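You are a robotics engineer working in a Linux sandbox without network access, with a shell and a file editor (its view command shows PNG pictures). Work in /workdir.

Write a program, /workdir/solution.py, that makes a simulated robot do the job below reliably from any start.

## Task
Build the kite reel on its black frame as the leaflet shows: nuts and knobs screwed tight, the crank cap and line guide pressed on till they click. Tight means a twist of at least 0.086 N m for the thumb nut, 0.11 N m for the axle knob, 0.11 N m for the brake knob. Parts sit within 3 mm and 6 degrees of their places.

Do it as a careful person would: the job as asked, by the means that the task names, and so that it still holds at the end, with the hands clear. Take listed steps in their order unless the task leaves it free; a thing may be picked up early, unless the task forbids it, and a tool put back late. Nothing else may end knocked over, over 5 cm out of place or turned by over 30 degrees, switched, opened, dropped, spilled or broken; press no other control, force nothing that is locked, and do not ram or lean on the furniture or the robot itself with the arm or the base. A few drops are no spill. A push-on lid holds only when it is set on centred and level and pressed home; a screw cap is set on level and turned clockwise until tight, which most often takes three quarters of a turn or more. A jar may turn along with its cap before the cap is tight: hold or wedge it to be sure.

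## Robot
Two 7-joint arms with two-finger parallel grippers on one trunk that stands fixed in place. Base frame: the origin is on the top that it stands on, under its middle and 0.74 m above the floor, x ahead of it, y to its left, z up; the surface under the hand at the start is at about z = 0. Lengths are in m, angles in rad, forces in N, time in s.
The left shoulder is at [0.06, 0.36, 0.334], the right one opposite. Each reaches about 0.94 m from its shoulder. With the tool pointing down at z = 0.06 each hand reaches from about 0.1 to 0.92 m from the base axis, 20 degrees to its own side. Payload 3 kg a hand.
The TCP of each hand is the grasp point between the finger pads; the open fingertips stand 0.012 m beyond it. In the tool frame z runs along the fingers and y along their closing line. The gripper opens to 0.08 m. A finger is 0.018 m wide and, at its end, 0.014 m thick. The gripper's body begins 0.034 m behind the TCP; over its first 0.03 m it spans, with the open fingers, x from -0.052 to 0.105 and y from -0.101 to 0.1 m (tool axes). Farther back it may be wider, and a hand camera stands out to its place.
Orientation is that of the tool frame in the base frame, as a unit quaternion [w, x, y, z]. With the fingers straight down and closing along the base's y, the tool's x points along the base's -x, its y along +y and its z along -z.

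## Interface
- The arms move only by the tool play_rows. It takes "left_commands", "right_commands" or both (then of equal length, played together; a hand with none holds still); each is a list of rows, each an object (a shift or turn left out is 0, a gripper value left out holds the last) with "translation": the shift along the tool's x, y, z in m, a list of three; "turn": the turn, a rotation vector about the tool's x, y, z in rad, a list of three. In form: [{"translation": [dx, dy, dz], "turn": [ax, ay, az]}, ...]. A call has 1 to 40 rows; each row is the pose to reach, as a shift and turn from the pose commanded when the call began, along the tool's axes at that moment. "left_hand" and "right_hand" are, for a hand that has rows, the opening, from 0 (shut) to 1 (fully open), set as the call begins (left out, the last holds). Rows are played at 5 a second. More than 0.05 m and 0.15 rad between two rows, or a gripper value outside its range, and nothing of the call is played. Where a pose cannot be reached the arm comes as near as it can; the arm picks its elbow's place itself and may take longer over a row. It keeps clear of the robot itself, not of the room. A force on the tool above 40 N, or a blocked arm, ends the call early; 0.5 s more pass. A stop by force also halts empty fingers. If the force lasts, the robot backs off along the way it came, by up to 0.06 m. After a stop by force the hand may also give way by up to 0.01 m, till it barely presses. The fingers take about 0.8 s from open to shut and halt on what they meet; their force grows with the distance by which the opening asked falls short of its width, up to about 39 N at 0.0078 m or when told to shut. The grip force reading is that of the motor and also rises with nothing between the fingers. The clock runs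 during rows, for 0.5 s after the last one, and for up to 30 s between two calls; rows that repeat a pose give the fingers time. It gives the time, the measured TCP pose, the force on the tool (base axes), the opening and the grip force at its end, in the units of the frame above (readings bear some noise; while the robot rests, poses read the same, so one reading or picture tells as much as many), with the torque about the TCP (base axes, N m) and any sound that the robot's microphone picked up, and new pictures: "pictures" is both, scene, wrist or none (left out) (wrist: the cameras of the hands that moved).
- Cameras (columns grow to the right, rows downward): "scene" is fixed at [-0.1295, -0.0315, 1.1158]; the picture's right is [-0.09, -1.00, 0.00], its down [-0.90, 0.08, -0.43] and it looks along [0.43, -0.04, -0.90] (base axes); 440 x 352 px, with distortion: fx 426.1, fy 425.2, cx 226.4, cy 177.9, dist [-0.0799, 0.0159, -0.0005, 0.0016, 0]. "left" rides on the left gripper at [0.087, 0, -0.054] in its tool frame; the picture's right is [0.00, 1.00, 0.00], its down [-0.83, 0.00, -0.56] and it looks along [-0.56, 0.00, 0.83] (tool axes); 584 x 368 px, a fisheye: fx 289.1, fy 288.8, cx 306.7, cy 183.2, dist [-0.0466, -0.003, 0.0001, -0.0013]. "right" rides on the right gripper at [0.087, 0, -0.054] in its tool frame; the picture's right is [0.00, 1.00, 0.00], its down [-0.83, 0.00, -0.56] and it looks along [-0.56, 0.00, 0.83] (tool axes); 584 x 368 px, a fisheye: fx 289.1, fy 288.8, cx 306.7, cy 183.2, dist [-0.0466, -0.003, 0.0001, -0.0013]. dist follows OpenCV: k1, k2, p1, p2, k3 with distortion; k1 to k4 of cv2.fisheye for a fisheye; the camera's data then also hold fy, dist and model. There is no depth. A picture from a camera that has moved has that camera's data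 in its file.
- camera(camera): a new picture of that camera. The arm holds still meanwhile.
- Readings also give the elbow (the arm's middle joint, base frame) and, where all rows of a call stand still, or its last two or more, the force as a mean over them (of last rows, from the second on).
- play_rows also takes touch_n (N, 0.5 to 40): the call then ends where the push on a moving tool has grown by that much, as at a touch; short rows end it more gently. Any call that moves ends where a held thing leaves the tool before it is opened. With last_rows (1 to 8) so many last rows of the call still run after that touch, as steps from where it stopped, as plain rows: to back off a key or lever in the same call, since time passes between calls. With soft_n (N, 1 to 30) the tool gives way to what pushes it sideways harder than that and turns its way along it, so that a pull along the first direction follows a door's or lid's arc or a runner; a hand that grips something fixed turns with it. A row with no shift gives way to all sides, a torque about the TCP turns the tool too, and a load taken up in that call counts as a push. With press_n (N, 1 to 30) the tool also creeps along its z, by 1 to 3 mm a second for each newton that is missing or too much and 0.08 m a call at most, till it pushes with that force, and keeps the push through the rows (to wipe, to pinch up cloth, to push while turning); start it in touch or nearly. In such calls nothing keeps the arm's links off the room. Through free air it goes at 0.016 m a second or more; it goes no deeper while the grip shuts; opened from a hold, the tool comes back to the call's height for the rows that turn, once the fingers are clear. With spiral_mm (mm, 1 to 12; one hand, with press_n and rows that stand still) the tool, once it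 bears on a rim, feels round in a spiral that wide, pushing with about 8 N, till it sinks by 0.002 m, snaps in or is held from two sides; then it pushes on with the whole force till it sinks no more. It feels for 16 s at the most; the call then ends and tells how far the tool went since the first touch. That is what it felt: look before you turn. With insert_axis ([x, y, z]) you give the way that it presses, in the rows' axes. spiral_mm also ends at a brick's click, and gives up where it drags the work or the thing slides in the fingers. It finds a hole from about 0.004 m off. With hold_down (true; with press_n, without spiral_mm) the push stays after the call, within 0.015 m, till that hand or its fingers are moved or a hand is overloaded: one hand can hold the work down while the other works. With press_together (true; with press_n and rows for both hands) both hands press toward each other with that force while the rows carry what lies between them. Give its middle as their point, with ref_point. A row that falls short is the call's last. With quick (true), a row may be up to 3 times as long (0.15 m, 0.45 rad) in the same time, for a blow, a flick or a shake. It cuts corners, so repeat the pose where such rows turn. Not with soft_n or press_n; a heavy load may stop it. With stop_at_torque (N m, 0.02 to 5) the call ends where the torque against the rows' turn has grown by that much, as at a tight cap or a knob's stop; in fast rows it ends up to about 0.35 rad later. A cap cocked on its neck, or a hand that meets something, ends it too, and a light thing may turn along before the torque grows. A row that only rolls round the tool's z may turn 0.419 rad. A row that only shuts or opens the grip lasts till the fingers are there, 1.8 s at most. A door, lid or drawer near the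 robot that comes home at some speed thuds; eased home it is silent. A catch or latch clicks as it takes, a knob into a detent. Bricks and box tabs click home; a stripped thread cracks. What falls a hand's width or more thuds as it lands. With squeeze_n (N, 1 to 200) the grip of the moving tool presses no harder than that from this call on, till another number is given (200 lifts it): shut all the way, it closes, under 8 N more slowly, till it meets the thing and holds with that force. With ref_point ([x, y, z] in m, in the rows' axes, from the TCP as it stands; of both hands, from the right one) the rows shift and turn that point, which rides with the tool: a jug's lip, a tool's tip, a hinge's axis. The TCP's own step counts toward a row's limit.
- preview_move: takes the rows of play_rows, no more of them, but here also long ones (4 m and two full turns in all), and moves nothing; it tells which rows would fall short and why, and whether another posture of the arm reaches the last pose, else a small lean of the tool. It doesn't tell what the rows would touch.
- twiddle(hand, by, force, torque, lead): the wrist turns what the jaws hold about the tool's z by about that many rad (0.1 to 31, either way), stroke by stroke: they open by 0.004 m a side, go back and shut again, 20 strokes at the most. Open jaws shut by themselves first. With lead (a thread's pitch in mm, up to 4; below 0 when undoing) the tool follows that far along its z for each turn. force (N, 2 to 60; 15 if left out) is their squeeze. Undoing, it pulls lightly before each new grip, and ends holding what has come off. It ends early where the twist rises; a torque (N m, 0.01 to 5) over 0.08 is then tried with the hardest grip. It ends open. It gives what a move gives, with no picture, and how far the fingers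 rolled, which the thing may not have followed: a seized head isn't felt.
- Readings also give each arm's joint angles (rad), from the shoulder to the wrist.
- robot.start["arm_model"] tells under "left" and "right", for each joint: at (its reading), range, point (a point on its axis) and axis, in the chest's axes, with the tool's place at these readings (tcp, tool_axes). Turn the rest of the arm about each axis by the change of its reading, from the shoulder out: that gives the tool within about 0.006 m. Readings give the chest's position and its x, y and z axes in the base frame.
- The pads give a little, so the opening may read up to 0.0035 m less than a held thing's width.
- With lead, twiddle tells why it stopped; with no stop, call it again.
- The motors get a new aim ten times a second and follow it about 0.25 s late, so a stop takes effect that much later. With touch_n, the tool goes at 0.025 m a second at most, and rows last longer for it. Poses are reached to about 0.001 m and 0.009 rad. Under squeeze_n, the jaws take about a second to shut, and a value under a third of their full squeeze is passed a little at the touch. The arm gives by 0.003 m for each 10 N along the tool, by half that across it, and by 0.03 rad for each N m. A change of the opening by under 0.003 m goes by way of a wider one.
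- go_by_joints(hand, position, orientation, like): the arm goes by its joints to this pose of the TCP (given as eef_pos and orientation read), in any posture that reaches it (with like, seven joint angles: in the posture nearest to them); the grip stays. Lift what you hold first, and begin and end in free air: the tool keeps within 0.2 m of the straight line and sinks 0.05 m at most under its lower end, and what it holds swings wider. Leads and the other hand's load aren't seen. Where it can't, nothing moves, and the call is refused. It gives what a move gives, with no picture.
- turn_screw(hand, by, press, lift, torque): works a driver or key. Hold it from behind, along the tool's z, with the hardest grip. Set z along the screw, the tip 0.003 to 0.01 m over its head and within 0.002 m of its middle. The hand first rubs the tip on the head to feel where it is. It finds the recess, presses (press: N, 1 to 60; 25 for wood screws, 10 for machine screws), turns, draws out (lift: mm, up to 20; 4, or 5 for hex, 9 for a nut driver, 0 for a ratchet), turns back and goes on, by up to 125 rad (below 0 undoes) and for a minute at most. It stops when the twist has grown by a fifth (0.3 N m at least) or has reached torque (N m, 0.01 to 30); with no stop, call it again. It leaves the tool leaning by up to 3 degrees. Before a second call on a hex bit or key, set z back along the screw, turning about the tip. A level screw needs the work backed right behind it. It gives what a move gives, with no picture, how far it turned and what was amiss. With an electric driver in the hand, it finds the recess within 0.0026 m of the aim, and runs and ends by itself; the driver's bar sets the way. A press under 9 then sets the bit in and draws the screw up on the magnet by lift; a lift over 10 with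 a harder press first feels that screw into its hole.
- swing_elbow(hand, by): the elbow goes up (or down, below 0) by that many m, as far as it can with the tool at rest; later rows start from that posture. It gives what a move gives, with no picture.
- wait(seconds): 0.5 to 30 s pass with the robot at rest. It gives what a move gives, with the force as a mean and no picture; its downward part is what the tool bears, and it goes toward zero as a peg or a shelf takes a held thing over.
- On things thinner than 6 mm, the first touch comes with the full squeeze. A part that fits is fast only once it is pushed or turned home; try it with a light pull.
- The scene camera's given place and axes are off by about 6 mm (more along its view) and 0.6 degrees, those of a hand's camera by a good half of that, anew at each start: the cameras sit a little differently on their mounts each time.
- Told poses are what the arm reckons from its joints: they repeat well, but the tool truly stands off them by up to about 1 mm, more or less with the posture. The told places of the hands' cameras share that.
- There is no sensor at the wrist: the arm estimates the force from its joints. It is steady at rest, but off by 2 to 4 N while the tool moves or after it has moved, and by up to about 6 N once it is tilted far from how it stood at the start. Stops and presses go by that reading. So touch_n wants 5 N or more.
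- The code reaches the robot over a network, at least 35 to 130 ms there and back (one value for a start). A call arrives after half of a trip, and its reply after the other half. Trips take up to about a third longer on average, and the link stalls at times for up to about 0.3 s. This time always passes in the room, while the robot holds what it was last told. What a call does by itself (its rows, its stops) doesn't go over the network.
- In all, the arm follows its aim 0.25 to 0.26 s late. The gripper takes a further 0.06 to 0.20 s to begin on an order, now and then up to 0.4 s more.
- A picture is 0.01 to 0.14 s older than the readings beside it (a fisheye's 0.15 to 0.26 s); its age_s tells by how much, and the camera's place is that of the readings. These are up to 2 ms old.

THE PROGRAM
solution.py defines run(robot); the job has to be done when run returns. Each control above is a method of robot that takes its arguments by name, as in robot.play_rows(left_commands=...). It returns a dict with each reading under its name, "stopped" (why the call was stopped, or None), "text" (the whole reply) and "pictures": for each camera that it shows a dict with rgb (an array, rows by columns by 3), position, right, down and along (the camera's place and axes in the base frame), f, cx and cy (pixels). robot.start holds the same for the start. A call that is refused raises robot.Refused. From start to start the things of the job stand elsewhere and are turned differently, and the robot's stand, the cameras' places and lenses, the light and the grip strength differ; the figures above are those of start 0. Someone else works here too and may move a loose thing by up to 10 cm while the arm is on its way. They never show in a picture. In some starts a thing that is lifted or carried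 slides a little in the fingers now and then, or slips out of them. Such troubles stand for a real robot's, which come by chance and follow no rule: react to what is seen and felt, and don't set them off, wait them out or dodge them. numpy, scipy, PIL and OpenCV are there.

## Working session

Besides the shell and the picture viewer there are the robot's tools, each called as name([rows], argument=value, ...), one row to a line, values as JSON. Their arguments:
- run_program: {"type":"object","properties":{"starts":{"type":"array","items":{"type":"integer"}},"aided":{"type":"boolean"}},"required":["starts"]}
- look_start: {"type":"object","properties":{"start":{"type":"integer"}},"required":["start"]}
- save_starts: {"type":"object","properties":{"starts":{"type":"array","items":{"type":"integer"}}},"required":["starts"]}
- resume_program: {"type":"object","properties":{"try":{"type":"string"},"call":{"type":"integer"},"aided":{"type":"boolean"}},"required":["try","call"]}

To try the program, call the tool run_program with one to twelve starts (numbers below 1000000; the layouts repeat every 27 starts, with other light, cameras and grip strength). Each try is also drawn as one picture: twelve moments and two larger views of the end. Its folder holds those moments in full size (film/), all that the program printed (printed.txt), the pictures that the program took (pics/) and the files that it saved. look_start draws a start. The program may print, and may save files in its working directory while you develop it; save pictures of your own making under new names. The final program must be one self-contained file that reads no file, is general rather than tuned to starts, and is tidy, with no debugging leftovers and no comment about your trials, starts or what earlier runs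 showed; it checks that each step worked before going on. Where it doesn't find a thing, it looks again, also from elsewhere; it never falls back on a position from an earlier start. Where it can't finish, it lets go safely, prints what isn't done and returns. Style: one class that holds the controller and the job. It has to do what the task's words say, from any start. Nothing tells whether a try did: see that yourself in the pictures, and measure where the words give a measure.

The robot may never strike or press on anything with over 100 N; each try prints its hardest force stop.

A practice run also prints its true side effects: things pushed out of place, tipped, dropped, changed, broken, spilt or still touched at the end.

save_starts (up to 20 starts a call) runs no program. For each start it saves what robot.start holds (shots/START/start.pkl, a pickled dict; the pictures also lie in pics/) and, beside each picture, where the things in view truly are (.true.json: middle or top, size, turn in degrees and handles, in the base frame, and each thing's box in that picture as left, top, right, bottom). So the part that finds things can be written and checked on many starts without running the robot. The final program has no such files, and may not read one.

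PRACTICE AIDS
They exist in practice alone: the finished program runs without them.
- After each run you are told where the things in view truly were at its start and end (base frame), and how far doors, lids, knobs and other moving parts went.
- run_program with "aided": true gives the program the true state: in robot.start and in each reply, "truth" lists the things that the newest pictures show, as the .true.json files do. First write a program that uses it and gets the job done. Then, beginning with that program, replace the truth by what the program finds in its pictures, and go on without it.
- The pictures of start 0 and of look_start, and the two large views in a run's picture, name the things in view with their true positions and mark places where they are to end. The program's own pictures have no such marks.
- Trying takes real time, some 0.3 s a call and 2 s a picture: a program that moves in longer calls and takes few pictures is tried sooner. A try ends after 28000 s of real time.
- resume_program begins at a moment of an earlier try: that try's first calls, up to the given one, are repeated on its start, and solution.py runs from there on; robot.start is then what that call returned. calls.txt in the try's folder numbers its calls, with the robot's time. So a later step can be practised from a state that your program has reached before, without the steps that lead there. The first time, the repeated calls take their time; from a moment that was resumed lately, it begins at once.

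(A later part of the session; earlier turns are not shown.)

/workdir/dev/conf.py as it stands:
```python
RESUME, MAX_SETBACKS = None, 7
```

```bash
cd /workdir; for s in 59 67; do echo ==== $s; grep -E "DROP|!!|search|examine|RESTS|SKIP|==|put aside" runs/032_start$s/log.txt | cut -c1-190 | sed 's/File "solution.py", //' ; done
```

```text
==== 59
 put aside #134 t237 r256
 put aside #168 t280 r304
 put aside #202 t321 r356
== step 0 spacer #212 t336 r384
 put aside #238 t379 r432
== step 1 studded flange #312 t475 r545
DROP studded flange here False [0.34 0.46 0.17] #352 t530 r612
!! Trying again: the studded flange slipped out of the fingers. line 472, in after_move
== step 1 studded flange #355 t532 r617
 examine studded flange [356.82 451.15  21.6 ] [35.  0.  0.] #355 t532 r617
  RESTS [361, 367, 374] studded flange [356.09 450.87   0.  ] [-0.  0.  0.] 0.52 ([0.357, 0.451, 0.022], 4.0, 0) #374 t563 r656
== step 2 bearing #445 t651 r783
DROP bearing way True [0.29 0.22 0.17] #492 t713 r860
!! Trying again: the bearing slipped out of the fingers. line 472, in after_move
== step 2 bearing #495 t715 r866
 search bearing #495 t715 r866
 examine bearing [201.65 193.96   3.85] [0. 0. 0.] #499 t720 r874
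  RESTS [510, 522, 529] bearing [201.62 193.66   0.  ] [0. 0. 0.] 0.76 ([0.202, 0.194, 0.004], -87.0, 0) #529 t776 r940
 examine bearing [318.65 209.3   37.85] [0. 0. 0.] #529 t776 r940
  RESTS [545, 555, 572] bearing [319.43 209.97  34.  ] [-0.  0.  0.] 0.79 ([0.32, 0.21, 0.037], -54.0, 0) #572 t843 r1015
 put aside #598 t891 r1080
 examine bearing [242.04 140.77   3.85] [0. 0. 0.] #613 t915 r1125
  RESTS [624, 631, 637] bearing [241.53 141.72   0.  ] [0. 0. 0.] 0.74 ([0.243, 0.142, 0.004], -45.0, 0) #637 t962 r1181
== step 3 spool #707 t1064 r1330
== step 4 crank flange #774 t1145 r1449
DROP crank flange post False [0.36 0.25 0.17] #819 t1223 r1553
!! Trying again: the crank flange slipped out of the fingers. line 472, in after_move
== step 4 crank flange #822 t1226 r1557
 search crank flange #822 t1226 r1557
!! Giving up: a crank flange is nowhere to be found. Not done: crank flange, bearing, thumb nut, thumb nut, thumb nut, axle knob, crank grip, crank cap, brake knob, line guide. File "solutio
==== 67
!! Trying again: the line guide needs another grip. line 1368, in pick
 put aside #141 t245 r280
!! Trying again: the line guide slipped out of the fingers. line 472, in after_move
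 examine line guide [192.39  52.3    5.4 ] [-120.   90.    0.] #147 t254 r294
  RESTS [155, 161, 167] line guide [209.56  42.77   5.4 ] [-123.   90.    0.] 0.65 ([0.193, 0.054, 0.006], 138.0, 90) #167 t290 r336
 put aside #194 t333 r379
 examine line guide [230.36  56.43   5.4 ] [-150.   90.    0.] #204 t348 r403
  RESTS [214, 220, 226] line guide [240.35  39.44   5.4 ] [-150.   90.    0.] 0.66 ([0.231, 0.057, 0.006], 120.0, 90) #226 t388 r448
!! Trying again: the left arm finds no way to its goal. line 1218, in approach
 put aside #256 t445 r512
 examine line guide [ 539.85 -381.36   19.55] [29.  0.  0.] #268 t467 r552
  RESTS [274, 280, 286] line guide [ 540.26 -382.12    0.  ] [29.  0.  0.] 0.82 ([0.541, -0.381, 0.02], 120.0, 0) #286 t493 r589
== step 0 spacer #286 t493 r590
 search spacer #286 t493 r590
DROP spacer way True [ 0.29 -0.23  0.17] #353 t589 r706
!! Trying again: the spacer slipped out of the fingers. line 472, in after_move
== step 0 spacer #356 t591 r710
 examine spacer [ 290.48 -223.64    4.9 ] [0. 0. 0.] #356 t591 r710
  RESTS [367, 373, 384] spacer [ 290.27 -223.83    0.  ] [0. 0. 0.] 0.81 ([0.291, -0.223, 0.005], -85.0, 0) #384 t643 r764
 examine bearing [163.99  86.52   3.85] [0. 0. 0.] #384 t643 r764
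  RESTS [392, 399, 410] bearing [163.28  86.59   0.  ] [-0.  0.  0.] 0.86 ([0.164, 0.087, 0.004], -51.0, 0) #410 t682 r810
 examine bearing [ 368.2  -599.77    3.85] [0. 0. 0.] #410 t682 r810
  RESTS [420, 426, 432] bearing [ 368.31 -599.54    0.  ] [-0.  0.  0.] 0.79 ([0.369, -0.599, 0.004], -118.0, 0) #432 t724 r858
== step 1 studded flange #493 t808 r968
!! Trying again: the studded flange slipped out of the fingers. line 472, in after_move
== step 1 studded flange #533 t862 r1035
 examine studded flange [387.69  48.75  21.6 ] [51.  0.  0.] #533 t862 r1035
  RESTS [540, 548, 556] studded flange [387.29  49.46  -0.  ] [0. 0. 0.] 0.52 ([0.388, 0.05, 0.022], -98.0, 0) #556 t900 r1079
== step 2 bearing #611 t982 r1211
DROP bearing way True [ 0.35 -0.24  0.17] #660 t1046 r1299
!! Trying again: the bearing slipped out of the fingers. line 472, in after_move
== step 2 bearing #663 t1049 r1304
 examine bearing [ 451.14 -269.92    3.85] [0. 0. 0.] #663 t1049 r1304
  RESTS [669, 675, 682] bearing [ 458.3  -270.36    0.  ] [-0.  0.  0.] 0.85 ([0.459, -0.269, 0.004], -14.0, 180) #682 t1077 r1338
== step 3 spool #754 t1160 r1453
== step 4 crank flange #816 t1231 r1563
!! Trying again: the crank flange slipped out of the fingers. line 472, in after_move
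== step 4 crank flange #860 t1285 r1639
 examine crank flange [ 424.2  -485.52   23.1 ] [91.  0.  0.] #860 t1285 r1639
  RESTS [865, 871, 877] crank flange [ 423.64 -485.55    0.  ] [-0.  0.  0.] 0.57 ([0.424, -0.485, 0.023], -179.0, 0) #877 t1314 r1675
== step 5 bearing #952 t1423 r1944
DROP bearing post True [ 0.33 -0.15  0.17] #995 t1474 r2022
!! Trying again: the bearing slipped out of the fingers. line 472, in after_move
== step 5 bearing #998 t1476 r2028
 search bearing #998 t1476 r2028
 examine bearing [ 338.87 -106.34   74.9 ] [-165.   90.    0.] #1007 t1493 r2050
  RESTS [1023, 1029, 1035] bearing [ 342.97 -101.02   64.  ] [0. 0. 0.] 0.47 ([0.342, -0.098, 0.067], -63.0, 0) #1035 t1538 r2106
 put aside #1056 t1572 r2156
 examine bearing [398.86  39.8    3.85] [0. 0. 0.] #1066 t1586 r2186
  RESTS [1072, 1078, 1084] bearing [399.7   39.79   0.  ] [-0.  0.  0.] 0.8 ([0.4, 0.04, 0.004], -76.0, 0) #1084 t1614 r2222
== step 6 thumb nut #1153 t1710 r2513
== step 7 thumb nut #1218 t1775 r2612
DROP thumb nut here False [ 0.39 -0.27  0.17] #1259 t1822 r2670
!! Trying again: the thumb nut slipped out of the fingers. line 472, in after_move
== step 7 thumb nut #1262 t1824 r2674
 examine thumb nut [ 310.42 -614.81    7.95] [0. 0. 0.] #1262 t1824 r2674
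  RESTS [1270, 1276, 1282] thumb nut [ 310.43 -615.09    0.  ] [-0.  0.  0.] 0.76 ([0.311, -0.614, 0.009], -60.0, 0) #1282 t1861 r2715
 examine thumb nut [ 422.67 -255.93    7.95] [  0. 180.   0.] #1282 t1861 r2715
  RESTS [1288, 1294, 1300] thumb nut [ 422.78 -256.26    0.  ] [-0.  0.  0.] 0.78 ([0.423, -0.255, 0.009], 87.0, 0) #1300 t1887 r2747
== step 8 thumb nut #1366 t1972 r2859
DROP thumb nut way False [ 0.38 -0.17  0.17] #1408 t2028 r2931
!! Trying again: the thumb nut slipped out of the fingers. line 472, in after_move
== step 8 thumb nut #1411 t2031 r2935
 search thumb nut #1411 t2031 r2935
 examine thumb nut [ 381.77 -182.29   71.95] [0. 0. 0.] #1415 t2037 r2944
  RESTS [1425, 1431, 1437] thumb nut [ 383.23 -183.04   64.  ] [-0.  0.  0.] 0.78 ([0.384, -0.182, 0.072], -174.0, 0) #1437 t2072 r2983
 put aside #1461 t2106 r3030
 examine thumb nut [ 440.19 -340.73    7.95] [0. 0. 0.] #1471 t2119 r3051
  RESTS [1477, 1483, 1489] thumb nut [ 440.25 -340.71    0.  ] [-0.  0.  0.] 0.75 ([0.441, -0.34, 0.009], -174.0, 0) #1489 t2146 r3081
== step 9 axle knob #1552 t2226 r3181
DROP axle knob way True [ 0.37 -0.41  0.17] #1588 t2268 r3233
!! Trying again: the axle knob slipped out of the fingers. line 472, in after_move
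== step 9 axle knob #1591 t2271 r3237
 search axle knob #1591 t2271 r3237
 examine axle knob [ 451.91 -222.24   15.  ] [-45.  90.   0.] #1615 t2312 r3282
  RESTS [1621, 1627, 1634] axle knob [ 453.07 -222.25   19.2 ] [ -0. 180.   0.] 0.73 ([0.454, -0.221, 0.01], 33.0, 180) #1634 t2338 r3314
 examine axle knob [ 331.02 -180.7    79.  ] [135.  90.   0.] #1634 t2338 r3314
  RESTS [1640, 1646, 1652] axle knob [ 334.94 -175.46   64.  ] [0. 0. 0.] 0.25 ([0.454, -0.221, 0.01], 33.0, 180) #1652 t2369 r3351
 put aside #1680 t2431 r3429
 examine axle knob [401.78  39.72   9.6 ] [  0. 180.   0.] #1690 t2457 r3476
  RESTS [1696, 1702, 1708] axle knob [400.4  40.1  19.2] [  0. 180.   0.] 0.67 ([0.401, 0.04, 0.01], 34.0, 180) #1708 t2485 r3509
 put aside #1728 t2516 r3545
 examine axle knob [403.76  36.05  15.  ] [60. 90.  0.] #1740 t2535 r3578
  RESTS [1748, 1754, 1760] axle knob [395.04  41.85  15.  ] [60. 90.  0.] 0.64 ([0.404, 0.037, 0.015], -120.0, 90) #1760 t2568 r3615
 put aside #1780 t2610 r3661
 examine axle knob [391.53  34.87  15.  ] [-60.  90.   0.] #1790 t2641 r3715
  RESTS [1800, 1806, 1812] axle knob [399.73  40.29  15.  ] [-59.  90.   0.] 0.62 ([0.391, 0.036, 0.015], 120.0, 90) #1812 t2681 r3765
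 put aside #1831 t2718 r3814
 examine axle knob [360.   60.    9.6] [30.  0.  0.] #1845 t2746 r3872
  RESTS [1853, 1859, 1865] axle knob [360.98  57.17   0.  ] [-0.  0.  0.] 0.72 ([0.361, 0.057, 0.01], -135.0, 0) #1865 t2778 r3914
 examine crank grip [237.14 148.49  16.85] [0. 0. 0.] #1865 t2778 r3914
  RESTS [1871, 1878, 1886] crank grip [237.35 148.86   0.  ] [-0.  0.  0.] 0.98 ([0.238, 0.149, 0.017], -54.0, 0) #1886 t2816 r3960
== step 10 crank grip #1947 t2881 r4052
DROP crank grip post True [ 0.31 -0.12  0.17] #1999 t2946 r4145
!! Trying again: the crank grip slipped out of the fingers. line 472, in after_move
== step 10 crank grip #2002 t2949 r4149
 search crank grip #2002 t2949 r4149
 examine crank grip [ 330.88 -115.6    80.85] [0. 0. 0.] #2011 t2965 r4170
  RESTS [2021, 2027, 2033] crank grip [ 331.84 -115.57   64.  ] [-0.  0.  0.] 0.88 ([0.333, -0.115, 0.081], -64.0, 0) #2033 t3000 r4212
 put aside #2054 t3032 r4253
 examine crank grip [ 180.41 -161.26   16.85] [0. 0. 0.] #2065 t3046 r4279
  RESTS [2077, 2087, 2098] crank grip [ 179.95 -160.84    0.  ] [-0.  0.  0.] 0.97 ([0.181, -0.16, 0.017], -34.0, 0) #2098 t3102 r4338
!! Trying again: the crank grip slipped out of the fingers. line 472, in after_move
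== step 10 crank grip #2144 t3151 r4394
 examine crank grip [254.23 -99.16   9.9 ] [120.  90.   0.] #2144 t3151 r4394
  RESTS [2154, 2160, 2166] crank grip [268.58 -89.61   9.9 ] [-54.  90.   0.] 0.84 ([0.255, -0.099, 0.009], 126.0, 90) #2166 t3188 r4433
  RESTS [2154, 2160, 2166] crank grip [268.59 -89.62   9.9 ] [-54.  90.   0.] 0.84 ([0.255, -0.099, 0.009], 126.0, 90) #2166 t3188 r4434
 put aside #2184 t3236 r4502
 examine crank grip [280.   40.    9.9] [-60.  90.   0.] #2194 t3249 r4531
  RESTS [2203, 2209, 2215] crank grip [288.73  45.04   9.9 ] [-60.  90.   0.] 0.36 ([0.265, 0.031, 0.009], 120.0, 90) #2215 t3285 r4569
  RESTS [2203, 2209, 2215] crank grip [250.23  22.58   9.9 ] [120.  90.   0.] 0.89 ([0.265, 0.031, 0.009], 120.0, 90) #2215 t3285 r4571
  RESTS [2203, 2209, 2215] crank grip [250.22  22.57   9.9 ] [120.  90.   0.] 0.89 ([0.265, 0.031, 0.009], 120.0, 90) #2215 t3285 r4572
 put aside #2232 t3321 r4622
 examine crank grip [360.   60.    9.9] [-60.  90.   0.] #2242 t3334 r4648
  RESTS [2248, 2254, 2260] crank grip [369.92  66.41   9.9 ] [-60.  90.   0.] 0.35 ([0.345, 0.052, 0.009], 120.0, 90) #2260 t3366 r4679
  RESTS [2248, 2254, 2260] crank grip [359.45  60.25   9.9 ] [-60.  90.   0.] 0.91 ([0.345, 0.052, 0.009], 120.0, 90) #2260 t3366 r4680
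  RESTS [2248, 2254, 2260] crank grip [359.45  60.25   9.9 ] [-60.  90.   0.] 0.9 ([0.345, 0.052, 0.009], 120.0, 90) #2260 t3366 r4681
 put aside #2281 t3402 r4742
 examine crank grip [343.82  50.67   9.9 ] [120.  90.   0.] #2292 t3419 r4809
 examine crank grip [419.7   99.36  16.85] [0. 0. 0.] #2315 t3458 r4838
  RESTS [2321, 2328, 2334] crank grip [419.89  99.09   0.  ] [-0.  0.  0.] 0.96 ([0.42, 0.099, 0.017], -82.0, 0) #2334 t3486 r4868
!! Trying again: the crank grip slid in the fingers. line 1294, in check_grip
 put aside #2380 t3538 r4912
== step 10 crank grip #2391 t3551 r4929
 examine crank grip [ 180.75 -160.8    16.85] [0. 0. 0.] #2391 t3551 r4929
  RESTS [2401, 2411, 2421] crank grip [ 180.68 -161.02    0.  ] [-0.  0.  0.] 0.97 ([0.182, -0.16, 0.017], -113.0, 0) #2421 t3602 r4965
== step 11 crank cap #2477 t3666 r5031
DROP crank cap post False [ 0.28 -0.13  0.17] #2522 t3725 r5077
!! Trying again: the crank cap slipped out of the fingers. line 472, in after_move
== step 11 crank cap #2525 t3728 r5079
 search crank cap #2525 t3728 r5079
 examine crank cap [ 291.34 -117.26   71.8 ] [ 0. 90.  0.] #2534 t3745 r5093
  RESTS [2544, 2550, 2556] crank cap [ 292.17 -116.76   64.  ] [-0.  0.  0.] 0.95 ([0.293, -0.116, 0.07], 105.0, 0) #2556 t3781 r5117
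 put aside #2577 t3818 r5144
 examine crank cap [ 179.36 -160.35    5.55] [0. 0. 0.] #2588 t3834 r5159
  RESTS [2599, 2609, 2619] crank cap [ 179.21 -160.93    0.  ] [0. 0. 0.] 0.95 ([0.18, -0.16, 0.006], -150.0, 0) #2619 t3879 r5186
!! Trying again: the crank cap slipped out of the fingers. line 472, in after_move
== step 11 crank cap #2666 t3937 r5223
 examine crank cap [ 175.63 -152.02    7.8 ] [-135.   90.    0.] #2666 t3937 r5223
  RESTS [2676, 2687, 2697] crank cap [ 179.   -156.87    7.8 ] [-143.   90.    0.] 0.96 ([0.176, -0.151, 0.008], -141.0, 90) #2697 t3982 r5248
  RESTS [2676, 2687, 2697] crank cap [ 179.18 -156.68    7.8 ] [-141.   90.    0.] 0.96 ([0.176, -0.151, 0.008], -141.0, 90) #2697 t3982 r5249
 put aside #2724 t4031 r5280
 examine crank cap [280.68  40.78   5.55] [0. 0. 0.] #2735 t4047 r5298
  RESTS [2741, 2747, 2753] crank cap [280.97  41.27   0.  ] [-0.  0.  0.] 0.94 ([0.281, 0.042, 0.006], -69.0, 0) #2753 t4076 r5317
== step 12 brake knob #2864 t4209 r5459
 put aside #2889 t4250 r5492
DROP brake knob here True [0.27 0.08 0.17] #2946 t4326 r5553
!! Trying again: the brake knob slipped out of the fingers. line 472, in after_move
== step 12 brake knob #2949 t4329 r5557
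 examine brake knob [221.72  54.62  10.55] [0. 0. 0.] #2949 t4329 r5557
  RESTS [2954, 2960, 2966] brake knob [221.54  55.07   0.  ] [-0.  0.  0.] 0.62 ([0.222, 0.055, 0.011], -37.0, 0) #2966 t4356 r5579
== step 13 line guide #3022 t4418 r5630
DROP line guide way False [ 0.44 -0.2   0.17] #3067 t4488 r5677
!! Trying again: the line guide slipped out of the fingers. line 472, in after_move
== step 13 line guide #3070 t4490 r5680
 examine line guide [ 397.94 -283.92   19.55] [ 90. 180.   0.] #3070 t4490 r5680
  RESTS [3075, 3081, 3087] line guide [ 394.88 -309.87   10.5 ] [84.  0. 90.] 0.62 ([0.397, -0.29, 0.011], -6.0, 90) #3087 t4519 r5706
  RESTS [3075, 3081, 3087] line guide [ 394.52 -311.27   10.5 ] [84.  0. 90.] 0.68 ([0.397, -0.29, 0.011], -6.0, 90) #3087 t4519 r5711
 put aside #3114 t4575 r5752
 examine line guide [ 398.14 -285.79   19.55] [ 90. 180.   0.] #3125 t4606 r5795
 examine line guide [382.69  49.29  10.5 ] [150.   0.  90.] #3146 t4639 r5813
  RESTS [3153, 3160, 3167] line guide [399.25  40.    10.5 ] [151.   0.  90.] 0.69 ([0.382, 0.05, 0.011], 60.0, 90) #3167 t4675 r5838
 put aside #3190 t4707 r5861
 examine line guide [399.3   39.6   19.55] [120.   0.   0.] #3202 t4724 r5882
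  RESTS [3210, 3216, 3222] line guide [399.   40.1   0. ] [120.   0.   0.] 0.75 ([0.399, 0.04, 0.02], -150.0, 0) #3222 t4758 r5904
!! The reel is built. 
```

```bash
cd /workdir; cat src/w_find.py src/x_plan.py
```

```text
    # ---------------------------------------------------------------- finding things

    def map_table(self, views):
        """Finds the table's top and the fixtures on it from the colours seen at each spot."""
        votes = np.full(TABLE_GRID.shape[:2] + (4,), 1e-9)
        for view in views:
            seen = self.in_sight(view, TABLE_GRID)
            at = tuple(self.project(view, TABLE_GRID[seen]).round().astype(int).T[::-1])
            colours, dark = view.colours[at], view.lightness[at] < -0.4
            votes[seen] += (np.c_[(colours == WOOD) & ~dark, colours == BROWN,
                                  dark & np.isin(colours, (GREY, BROWN)), np.ones(len(dark))]
                            / np.linalg.norm(TABLE_GRID[seen] - view.place, axis=1)[:, None] ** 4)
        wood, brown, dark = np.moveaxis(votes[..., :3] / votes[..., 3:], -1, 0)
        patches = ndimage.label(ndimage.binary_opening(wood > 0.75, np.ones((5, 5))))[0]
        ours = patches == np.bincount(patches[patches > 0]).argmax()
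        top = np.zeros(ours.shape, np.uint8)
        cv2.fillConvexPoly(top, cv2.convexHull(np.argwhere(ours)[:, ::-1].astype(np.int32)), 1)
        self.edge_distance = ndimage.distance_transform_edt(np.pad(top, 1))[1:-1, 1:-1] * CELL
        self.wall = TABLE_GRID[top > 0][:, 0].max() + 0.01
        half_turn = np.radians(np.arange(-90, 90, 1.5))
        jig, worth = self.locate(dark * top, 0.0317, 0.1718, half_turn)
        if worth < 0.4:
            raise RuntimeError("the frame is not in sight")
        ends = [make_pose(jig[:3] + 0.0472 * heading(yaw + np.pi / 2), yaw)
                for yaw in (jig[3], wrap(jig[3] + np.pi))]
        near = sorted(views, key=lambda view: np.linalg.norm(view.place - jig[:3]))[:3]
        upper = np.vstack([SHAPES[kind] for kind in FRAME_KINDS[1:]])
        frame = max(ends, key=lambda pose: sum(
            self.best_pose(view, upper, pose_grid(pose, 0.01, 0.001))[1] for view in near))
        self.fixtures = [thing(kind, frame, "fixed") for kind in FRAME_KINDS]
        brown[np.abs((TABLE_GRID - jig[:3]) @ heading(jig[3])) < 0.045] = 0
        stand, worth = self.locate(brown * top, 0.019, 0.019, half_turn[30:90:5])
        if worth > 0.15:
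            self.fixtures.append(thing("stand", stand, "fixed"))
        foot, worth = self.locate((1 - wood) * (self.edge_distance > 0.04), 0.02, 0.212,
                                  half_turn[40:80], open_back=True)
        if worth > 0.5:
            foot[:3] -= 0.02 * heading(foot[3])
            self.fixtures.append(thing("leaflet", foot, "fixed"))

    @staticmethod
    def locate(shares, a, b, yaws, open_back=False):
        """The pose of a rectangle with half sides a and b that is fullest, with least round it."""
        span = np.arange(-int((b + 0.03) / CELL), int((b + 0.03) / CELL) + 1) * CELL
        spots = np.stack(np.meshgrid(span, span, 0.0, indexing="ij"), -1)[:, :, 0]
        best = None, -1.0
        for yaw in yaws:
            x, y, _ = np.moveaxis(spots @ rot(2, yaw), -1, 0)
            outside = np.maximum(np.abs(x) - a, np.abs(y) - b)
            inner = np.clip(0.5 - outside / CELL, 0, 1)
            ring = (1 - inner) * (outside < 0.016) * ((x < a) | (not open_back))
            scores = cv2.filter2D(shares, -1, inner / inner.sum() - ring / ring.sum(),
                                  borderType=cv2.BORDER_CONSTANT)
            if scores.max() > best[1]:
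                best = make_pose(TABLE_GRID.reshape(-1, 3)[scores.argmax()], yaw), scores.max()
        return best

    def table_margin(self, position):
        """How far inside the table's edge this spot lies."""
        cell = ((position[..., :2] - TABLE_GRID[0, 0, :2]) / CELL).round().astype(int)
        cell = np.clip(cell, 0, np.array(TABLE_GRID.shape[:2]) - 1)
        return self.edge_distance[cell[..., 0], cell[..., 1]]

    def covers(self, view, points, item, margin=0.0):
        """Which points this thing hides from the camera."""
        axes = pose_axes(item.pose)
        return hidden((points - item.pose[:3]) @ axes, (self.eye(view)[0] - item.pose[:3]) @ axes,
                      grown(SHAPES[item.kind], margin))

    def open_floor(self, view, height=0.0):
        """Each pixel's spot at this height, and whether the hand and the reel leave it in sight."""
        rows, columns = view.colours.shape
        ground = self.on_plane(view, np.dstack(np.meshgrid(np.arange(columns), np.arange(rows))), height)
        coarse = ground[1::3, 1::3]
        clear = self.in_sight(view, coarse)
        for item in self.fixtures + self.fitted():
            if item.kind != "leaflet":
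                clear[clear] = ~self.covers(view, coarse[clear], item, 0.002)
        return ground, cv2.resize(clear.astype(np.uint8), (columns, rows), None, 0, 0, 0) > 0

    def patches(self, view, clear):
        """The patches of a part's colour that have wood round them, each with its box of pixels."""
        fringe = ndimage.binary_dilation(np.isin(view.colours, (RED, TEAL, BLUE, GREEN)), iterations=3)
        for colour in set(COLOURS.values()):
            mask = (view.colours == colour) & clear
            if colour == GREY:
                mask = (mask | (view.colours == BROWN) & clear) & ~fringe
            for box, blob in blobs_in(mask, 3):
                ring = ndimage.binary_dilation(blob, iterations=5) & clear[box]
                ring &= ~ndimage.binary_dilation(blob, iterations=2)
                wood = ring & (view.colours[box] == WOOD)
                rim = ndimage.binary_dilation(blob) & ~blob
                if (blob.sum() > 14 and mask[box][blob].mean() > 0.3 and clear[box][rim].mean() > 0.7
                        and wood.sum() > max(0.65 * ring.sum(), 4 * blob.sum() ** 0.5)):
                    lightness = view.lightness[box]
                    yield colour, box, blob, np.median(lightness[blob]) - np.median(lightness[wood])

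    def sightings(self, view, ground, clear):
        """The parts that rest on the table, as far as this view tells."""
        fixtures = cKDTree(self.obstacles(self.fixtures)[:, :2])
        for colour, box, blob, lightness in self.patches(view, clear):
            middle = ground[box][blob].mean(0)
            kinds = [kind for kind in self.at_large(COLOURS) if COLOURS[kind] == colour
                     and (colour != GREY or (kind in BLACK_KINDS) == (lightness < -0.53))]
            if not (kinds and self.well_seen(view, middle)):
                continue
            away = np.linalg.norm(middle - view.place)
            part = max((self.compare(view, kind, ground[box], blob, clear[box]) for kind in kinds),
                       key=lambda guess: guess.worth)
            if part.kind in RINGS and "bearing" in kinds:
                sealed, contrast = self.find_seal(view, make_pose(middle_of(part) * [1, 1, 0]))
                if contrast > 0.1:
                    part.kind, part.pose = "bearing", sealed
                elif "spacer" in kinds and not toppled(part.pose):
                    part.kind = "bearing" if contrast > 0.045 or away > 0.3 and lightness < 0.15 else "spacer"
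            if (part.worth > (0.68 if colour == GREY else 0.55) and self.table_margin(part.pose) > 0.01
                    and fixtures.query(part.pose[:2])[0] > RADIUS[part.kind] - 0.008):
                part.trust, part.view = (part.worth - 0.4) / away, view
                yield part

    @staticmethod
    def well_seen(view, spot):
        return np.linalg.norm(spot - view.place) < min(0.62, 2.1 * view.place[2])

    def update_parts(self, view):
        """Brings the list of loose parts up to date: some may be gone, others new or better seen."""
        ground, clear = self.open_floor(view)
        for part in self.loose():
            points = part.pose[:3] + top_points(SHAPES[part.kind][:1]) @ pose_axes(part.pose).T
            if self.well_seen(view, part.pose[:3]) and self.in_sight(view, points).all():
                at = tuple(self.project(view, points).round().astype(int).T[::-1])
                if (clear[at] & (view.colours[at] == WOOD)).mean() > 0.85:
                    self.forget(part)
        for seen in self.sightings(view, ground, clear):
            rivals = [part for part in self.loose()
                      if distance(part.pose, seen.pose) < RADIUS[part.kind] + RADIUS[seen.kind] - 0.004]
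            if all(seen.trust > part.trust * (0.3 if distance(part.pose, seen.pose) > 0.008
                                              and view.time > part.view.time + 60 else 0.8)
                   for part in rivals):
                self.find_yaw(view, seen)
                for part in rivals:
                    self.forget(part)
                self.parts.append(seen)

    def find_yaw(self, view, part):
        """Turns a flange or the line guide until its studs, pin or sides lie on the picture's edges."""
        if part.kind in SYMMETRY and not toppled(part.pose):
            solids = SHAPES[part.kind]
            cut = 3 * (part.kind != "line guide")
            poses = [make_pose(part.pose[:3], yaw) for yaw in np.arange(0, SYMMETRY[part.kind], 0.07)]
            part.pose = max((self.best_pose(view, solids[cut:], pose_grid(pose, 0.001, 0.001, 0.02, 0.02),
                                            [solids[:cut]]) for pose in poses), key=lambda found: found[1])[0]

    def loose(self, kind=None):
        return [part for part in self.parts if part.state == "loose" and kind in (None, part.kind)]

    def fitted(self, kind=None):
        return [part for part in self.parts if part.state == "fitted" and kind in (None, part.kind)]

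    def at_large(self, kinds):
        """Those of these kinds of which a part is neither fitted nor held."""
        return [kind for kind in kinds if COUNT[kind] > sum(
            part.kind == kind and part.state != "loose" for part in self.parts)]

    def missing(self, kind):
        return COUNT[kind] > sum(part.kind == kind for part in self.parts)

    def forget(self, part):
        self.parts = [other for other in self.parts if other is not part]

    def find_seal(self, view, pose):
        """The nearby pose at which a bearing's seal would be darkest beside its rings, and by how much."""
        poses = pose_grid(pose, 0.004, 0.0005)
        circle = np.array([heading(angle) for angle in np.arange(0, 6.28, 0.4)])
        rings = np.array([0.0056, 0.0076, 0.0096])[:, None, None] * circle + 0.007 * UP
        pixels = self.project(view, poses[:, None, :3] + rings.reshape(-1, 3)).astype(np.float32)
        inner, seal, outer = np.split(cv2.remap(view.lightness, pixels, None, cv2.INTER_LINEAR), 3, 1)
        contrasts = np.percentile((inner + outer) / 2 - seal, 35, axis=1)
        return poses[contrasts.argmax()], contrasts.max()

    def attitudes(self, kind):
        """The yaws and tilts at which a part may rest; only a small one that was dropped may topple."""
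        angles = [(yaw, 0.0, 0.0) for yaw in np.arange(8 if kind == "line guide" else 1) * np.pi / 8]
        if kind in self.dropped and kind not in LARGE:
            angles += [(yaw, np.pi, 0.0) for yaw, _, _ in angles if kind in (*BLIND_HOLED, "line guide")]
            angles += [(yaw, *tilts) for yaw in YAWS for tilts in LYING.get(kind, [(np.pi / 2, 0.0)])]
        return angles

    def hole_score(self, views, kind, pose):
        """Above 0 where the views show a hole in the part's foot and none in its top, else below."""
        axes, score = pose_axes(pose), 0.0
        spots = np.array([radius * heading(angle) for radius in (0.001, 0.0055) for angle in YAWS[::3]])
        for view, (height, sense) in product(views, ((0.0, -1), (HEIGHT[kind], 1))):
            points = pose[:3] + (spots + height * UP) @ axes.T
            sight = self.eye(view)[0] - points[0]
            facing = sense * sight @ axes[:, 2] / np.linalg.norm(sight)
            if facing > 0.3 and self.in_sight(view, points).all():
                pixels = self.project(view, points[None]).astype(np.float32)
                hole, face = np.split(cv2.remap(view.lightness, pixels, None, cv2.INTER_LINEAR)[0], 2)
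                score -= sense * facing * np.clip(np.median(face) - np.median(hole) - 0.15, -0.15, 0.15)
        return score

    def resting_in(self, views, kinds, spot):
        """The kind and pose of the part that rests near this spot, and how well they fit the views."""
        fits = []
        for kind, angles in ((kind, angles) for kind in kinds for angles in self.attitudes(kind)):
            solids, rest = SHAPES[kind], resting_pose(kind, spot, angles)
            pose = self.best_pose(views[0], solids, pose_grid(rest, 0.005, 0.001))[0]
            pose = self.fit(views, solids, pose, [0.003, 0.003, 0.001, 0.2, 0, 0])[0]
            score = worth = np.mean([self.fit([view], solids, pose, [0.001, 0.001, 0, 0, 0, 0], reach=2.0)[1]
                                     for view in views])
            if kind in BLIND_HOLED:
                score += 0.6 * self.hole_score(views, kind, pose)
            elif kind == "bearing" and not toppled(pose):
                score += 0.3 * np.sign(max(self.find_seal(view, rest)[1] for view in views) - 0.1)
            fits.append((score, kind, np.r_[pose[:2], rest[2], pose[3:]], worth))
        return max(fits, key=lambda found: found[0])[1:]

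    def compare(self, view, kind, ground, blob, clear):
        """Rests a part of this kind where the patch is, and rates how well their outlines agree."""
        thin = (slice(None, None, 1 + len(blob) // 70),) * 2
        ground, blob, clear = ground[thin], blob[thin], clear[thin]
        place, middle = self.eye(view)[0], ground[blob].mean(0)
        best = thing(kind, None, "loose", worth=-1.0)
        for angles in self.attitudes(kind):
            share = SHAPES[kind][0, 5] / 2 / (place[2] - middle[2])
            part = thing(kind, resting_pose(kind, middle + share * (place - middle) * [1, 1, 0], angles), "loose")
            for step in range(4):
                shape = self.covers(view, ground, part)
                if step < 3 and (shape & clear).any():
                    part.pose[:3] += (1 - share) * (middle - ground[shape & clear].mean(0))
            part.worth = ((shape & blob).sum() / ((shape | blob) & clear).sum()
                          * min(1.0, 1.5 * (shape & clear).sum() / max(1, shape.sum())))
            best = max(best, part, key=lambda guess: guess.worth)
        return best

    # ---------------------------------------------------------------- choosing grips and places

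    def seat(self, step):
        """The pose of the step's part once it is home."""
        place, on_reel, _ = POSTS[step.post]
        yaw = self.reel_yaw if on_reel or step.kind in LARGE else self.frame[3]
        return make_pose(self.frame[:3] * [1, 1, 0] + rot(2, yaw) @ np.r_[place, step.seat], yaw)

    @staticmethod
    def holds(part, lean):
        """Each hold's tool axes, place from the part's foot, width, cost, and the turn that tips it up."""
        width, tips = GRIPS[part.kind]
        ways = {"studded flange": [(part.pose[3] + k * np.pi / 3, width) for k in range(6)],
                "line guide": [(part.pose[3] + k * np.pi / 2, width / (2 - k % 2)) for k in range(4)],
                }.get(part.kind, [(yaw, width) for yaw in YAWS])
        sine, cosine = abs(np.sin(lean)), np.cos(lean)
        corner, depth = FINGERTIP * sine - 0.009 * cosine, FINGERTIP * cosine + 0.009 * sine
        height = max(tips + (depth if lean else FINGERTIP), hand_depth(tool_axes(0.0, lean)) + 0.002)
        highest = max(tips + 0.004, HEIGHT[part.kind] - 0.002)
        sides = (-1, 1) if part.kind == "spool" else (0,)
        for (yaw, width), side, beyond in product(ways, sides, (0.001, 0.005) if lean else (0.0,)):
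            axes, ahead = tool_axes(yaw, lean), max(corner, 0.0) + beyond
            if height - depth + (ahead - corner) * sine / cosine <= highest:
                reach = side * SPOOL_WALL * axes[:, 1] + height * UP - np.sign(lean) * ahead * heading(yaw)
                yield axes, reach, width, 3 * abs(lean) + 150 * beyond, 0.0

    @staticmethod
    def toppled_holds(part, lean):
        """Holds on a toppled part; some that lean toward its top let the hand tip it up."""
        own, length = pose_axes(part.pose), HEIGHT[part.kind]
        along, across = np.arctan2(own[1, 2], own[0, 2]), GRIPS[part.kind][0] / (1 + abs(own[2, 0]))
        tipping = -np.sign(lean) * np.pi / 2 * (lean in RIGHTING_LEANS)
        if own[2, 2] < -0.7:
            ways = [(yaw, 2 * RADIUS[part.kind], 0.37, 0.0, tipping) for yaw in part.pose[3] + np.pi / 2
                    + (np.array([0, np.pi]) if part.kind == "line guide" else YAWS)]
        else:
            ways = [(along + skew, length * abs(np.sin(skew)) + across * abs(np.cos(skew)), 0.5,
                     2 * abs(np.sin(2 * skew)), 0.0) for skew in YAWS]
            ways += [(along + np.pi * (lean > 0), across, 0.63, 0.0, tipping)] if tipping else []
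        for yaw, width, share, cost, tipping in ways:
            axes, waist = tool_axes(yaw, lean), share * length * own[:, 2]
            lack = hand_depth(axes) - waist[2] - part_depth(part.kind, own)
            if tipping:
                yield axes, waist - axes[:, 2] * max(0.004, (lack + 0.0015) / np.cos(lean)), width, cost, tipping
            else:
                yield axes, waist + max(0.004, lack + 0.003) * UP, width, cost + 2.5 + 3 * abs(lean), 0.0

    def grips(self, part, lean, points, limit):
        """The ways of closing the fingers on the part that keep the hand off these points."""
        if "flange" in part.kind:
            pins = top_points(SHAPES[part.kind][3:]) @ pose_axes(part.pose).T
            points = np.vstack([points, part.pose[:3] + pins])
        holds = self.toppled_holds if toppled(part.pose) else self.holds
        for axes, reach, width, cost, tipping in (hold for hold in holds(part, lean) if hold[3] < limit):
            for opening in (width + 0.014, width + 0.007):
                gap = self.hand_gap(part.pose[:3] + reach, axes, opening, points)
                if gap > 0.008 or gap > 0.0025 and opening < width + 0.01:
                    yield SimpleNamespace(
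                        axes=axes, reach=reach, width=width, opening=opening, gap=gap, lean=lean,
                        tipping=tipping, offset=-reach @ axes, part_axes=axes.T @ pose_axes(part.pose),
                        cost=cost + 0.1 * abs(wrap(tool_yaw(axes))) + 100 * max(0.012 - gap, 0)
                        + 30 * (width + 0.014 - opening))
                    break

    def placing_yaws(self, step, offset, part_axes):
        """The tool's headings at which a part that is held like this can go on its post."""
        yaw = self.seat(step)[3]
        turned = yaw - np.arctan2(*(tool_axes(0.0) @ part_axes)[[1, 0], 0])
        thirds = np.arange(3) * 2 * np.pi / 3
        if step.kind == "spool":
            return (yaw - np.sign(offset[1]) * np.pi / -2 + thirds[:, None] + [0, -0.3, 0.3]).ravel()
        if step.kind == "thumb nut":
            return yaw + np.arctan2(*POSTS[step.post][0][::-1]) + np.array([0, np.pi])
        if step.kind == "line guide":
            return [yaw - np.pi / 2] if abs(wrap(turned - yaw, np.pi)) > 1 else []
        return {"studded flange": turned + thirds, "crank flange": [turned],
                "bearing": self.reel_yaw + np.arange(6) * np.pi / 3}.get(step.kind, YAWS[::2])

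    def placing(self, hand, step, offset, part_axes):
        """The cost and the tool's axes of the plainest way to set the part on, or None."""
        room, options = cKDTree(self.obstacles()), []
        others = self.obstacles(self.loose() + self.fixtures[len(FRAME_KINDS):])
        for yaw in self.placing_yaws(step, offset, part_axes):
            axes = tool_axes(yaw)
            position = np.r_[self.seat(step)[:2], step.let_go] - axes @ offset
            found = self.posture(hand, position, axes, room, self.roll_room(step))
            if found and self.hand_gap(position, axes, 0.04, others) > 0.004:
                options.append((found[1] + 0.1 * abs(wrap(yaw)), axes))
        return min(options, key=lambda option: option[0], default=None)

    @staticmethod
    def roll_room(step):
        return 0.15 + (SCREWS[step.kind][3] / 2 if step.kind in SCREWS else 0.0)

    def plan_grip(self, part, step=None, leans=(0.0,), points=None):
        """The best grip that an arm can reach; with a step, one from which it can also fit the part."""
        points = self.obstacles(without=part) if points is None else points
        room, placings, best = cKDTree(self.obstacles()), {}, SimpleNamespace(cost=np.inf, hand=None)
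        for lean in leans:
            grips = self.grips(part, lean, points, best.cost)
            for grip, hand in product(sorted(grips, key=lambda grip: grip.cost), SIDE):
                found = grip.cost < best.cost and self.posture(hand, part.pose[:3] + grip.reach, grip.axes, room)
                placing = 0.0, None
                if found and step:
                    key = hand, grip.offset[1].round(2), tool_yaw(grip.axes) * (part.kind in SYMMETRY)
                    if key not in placings:
                        placings[key] = self.placing(hand, step, grip.offset, grip.part_axes)
                    placing = placings[key]
                repeats = sum(1 + (abs(wrap(tool_yaw(grip.axes) - yaw)) < 0.4)
                              for kind, used, yaw in self.tried if (kind, used) == (part.kind, hand))
                if found and placing and (cost := grip.cost + found[1] + placing[0] + repeats) < best.cost:
                    best = SimpleNamespace(**{**vars(grip), "cost": cost}, hand=hand, placing=placing[1])
        return best if best.hand else None

    def free_spots(self, kind, hand, post):
        """Places on the table where the hand can leave a part that is to go to this post, the best first."""
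        points = self.obstacles(self.fixtures + self.parts + self.whole_reel())
        spots = TABLE_GRID[::5, ::5].reshape(-1, 3)
        gaps = np.minimum(cKDTree(points[:, :2]).query(spots[:, :2])[0], self.table_margin(spots) - 0.03)
        gaps -= RADIUS[kind]
        bases = np.minimum(*(shoulder_distance(side, spots) for side in SIDE))
        usable = (gaps > 0.035) & (bases > 0.22 + RADIUS[kind]) & (spots[:, 0] > 0.17)
        strains = strain(hand, spots) + np.minimum(*(strain(side, spots) + strain(side, post) for side in SIDE))
        costs = (np.linalg.norm(spots - self.frame[:3], axis=1) + np.linalg.norm(spots - self.tcp(hand), axis=1)
                 - 6 * np.minimum(gaps, 0.07) + 12 * strains)
        chosen = []
        for spot in spots[usable][np.argsort(costs[usable])]:
            if len(chosen) < 60 and all(distance(spot, other) > 0.035 for other in chosen):
                chosen.append(spot)
        return chosen

    def easy_to_grip(self, kind, pose, step):
        """Whether a part at this pose could be taken for the step, or tipped up, even beside the reel."""
        part, points = thing(kind, pose, "loose"), self.obstacles(self.fixtures + self.parts + self.whole_reel())
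        if toppled(pose):
            plan = self.plan_grip(part, None, (*RIGHTING_LEANS, 0.0), points)
            return bool(plan and plan.gap > 0.005 and (plan.tipping or not step))
        plan = self.plan_grip(part, step, points=points)
        return bool(plan and plan.gap > 0.005)

    def whole_reel(self):
        return [thing(step.kind, self.seat(step), "fitted") for step in STEPS]

    def handiest(self, position, axes):
        """The hand that reaches this pose most easily."""
        room = cKDTree(self.obstacles())
        return min(SIDE, key=lambda hand: (self.posture(hand, position, axes, room) or (None, np.inf))[1]
                   + 0.3 * (hand in self.resting))
```

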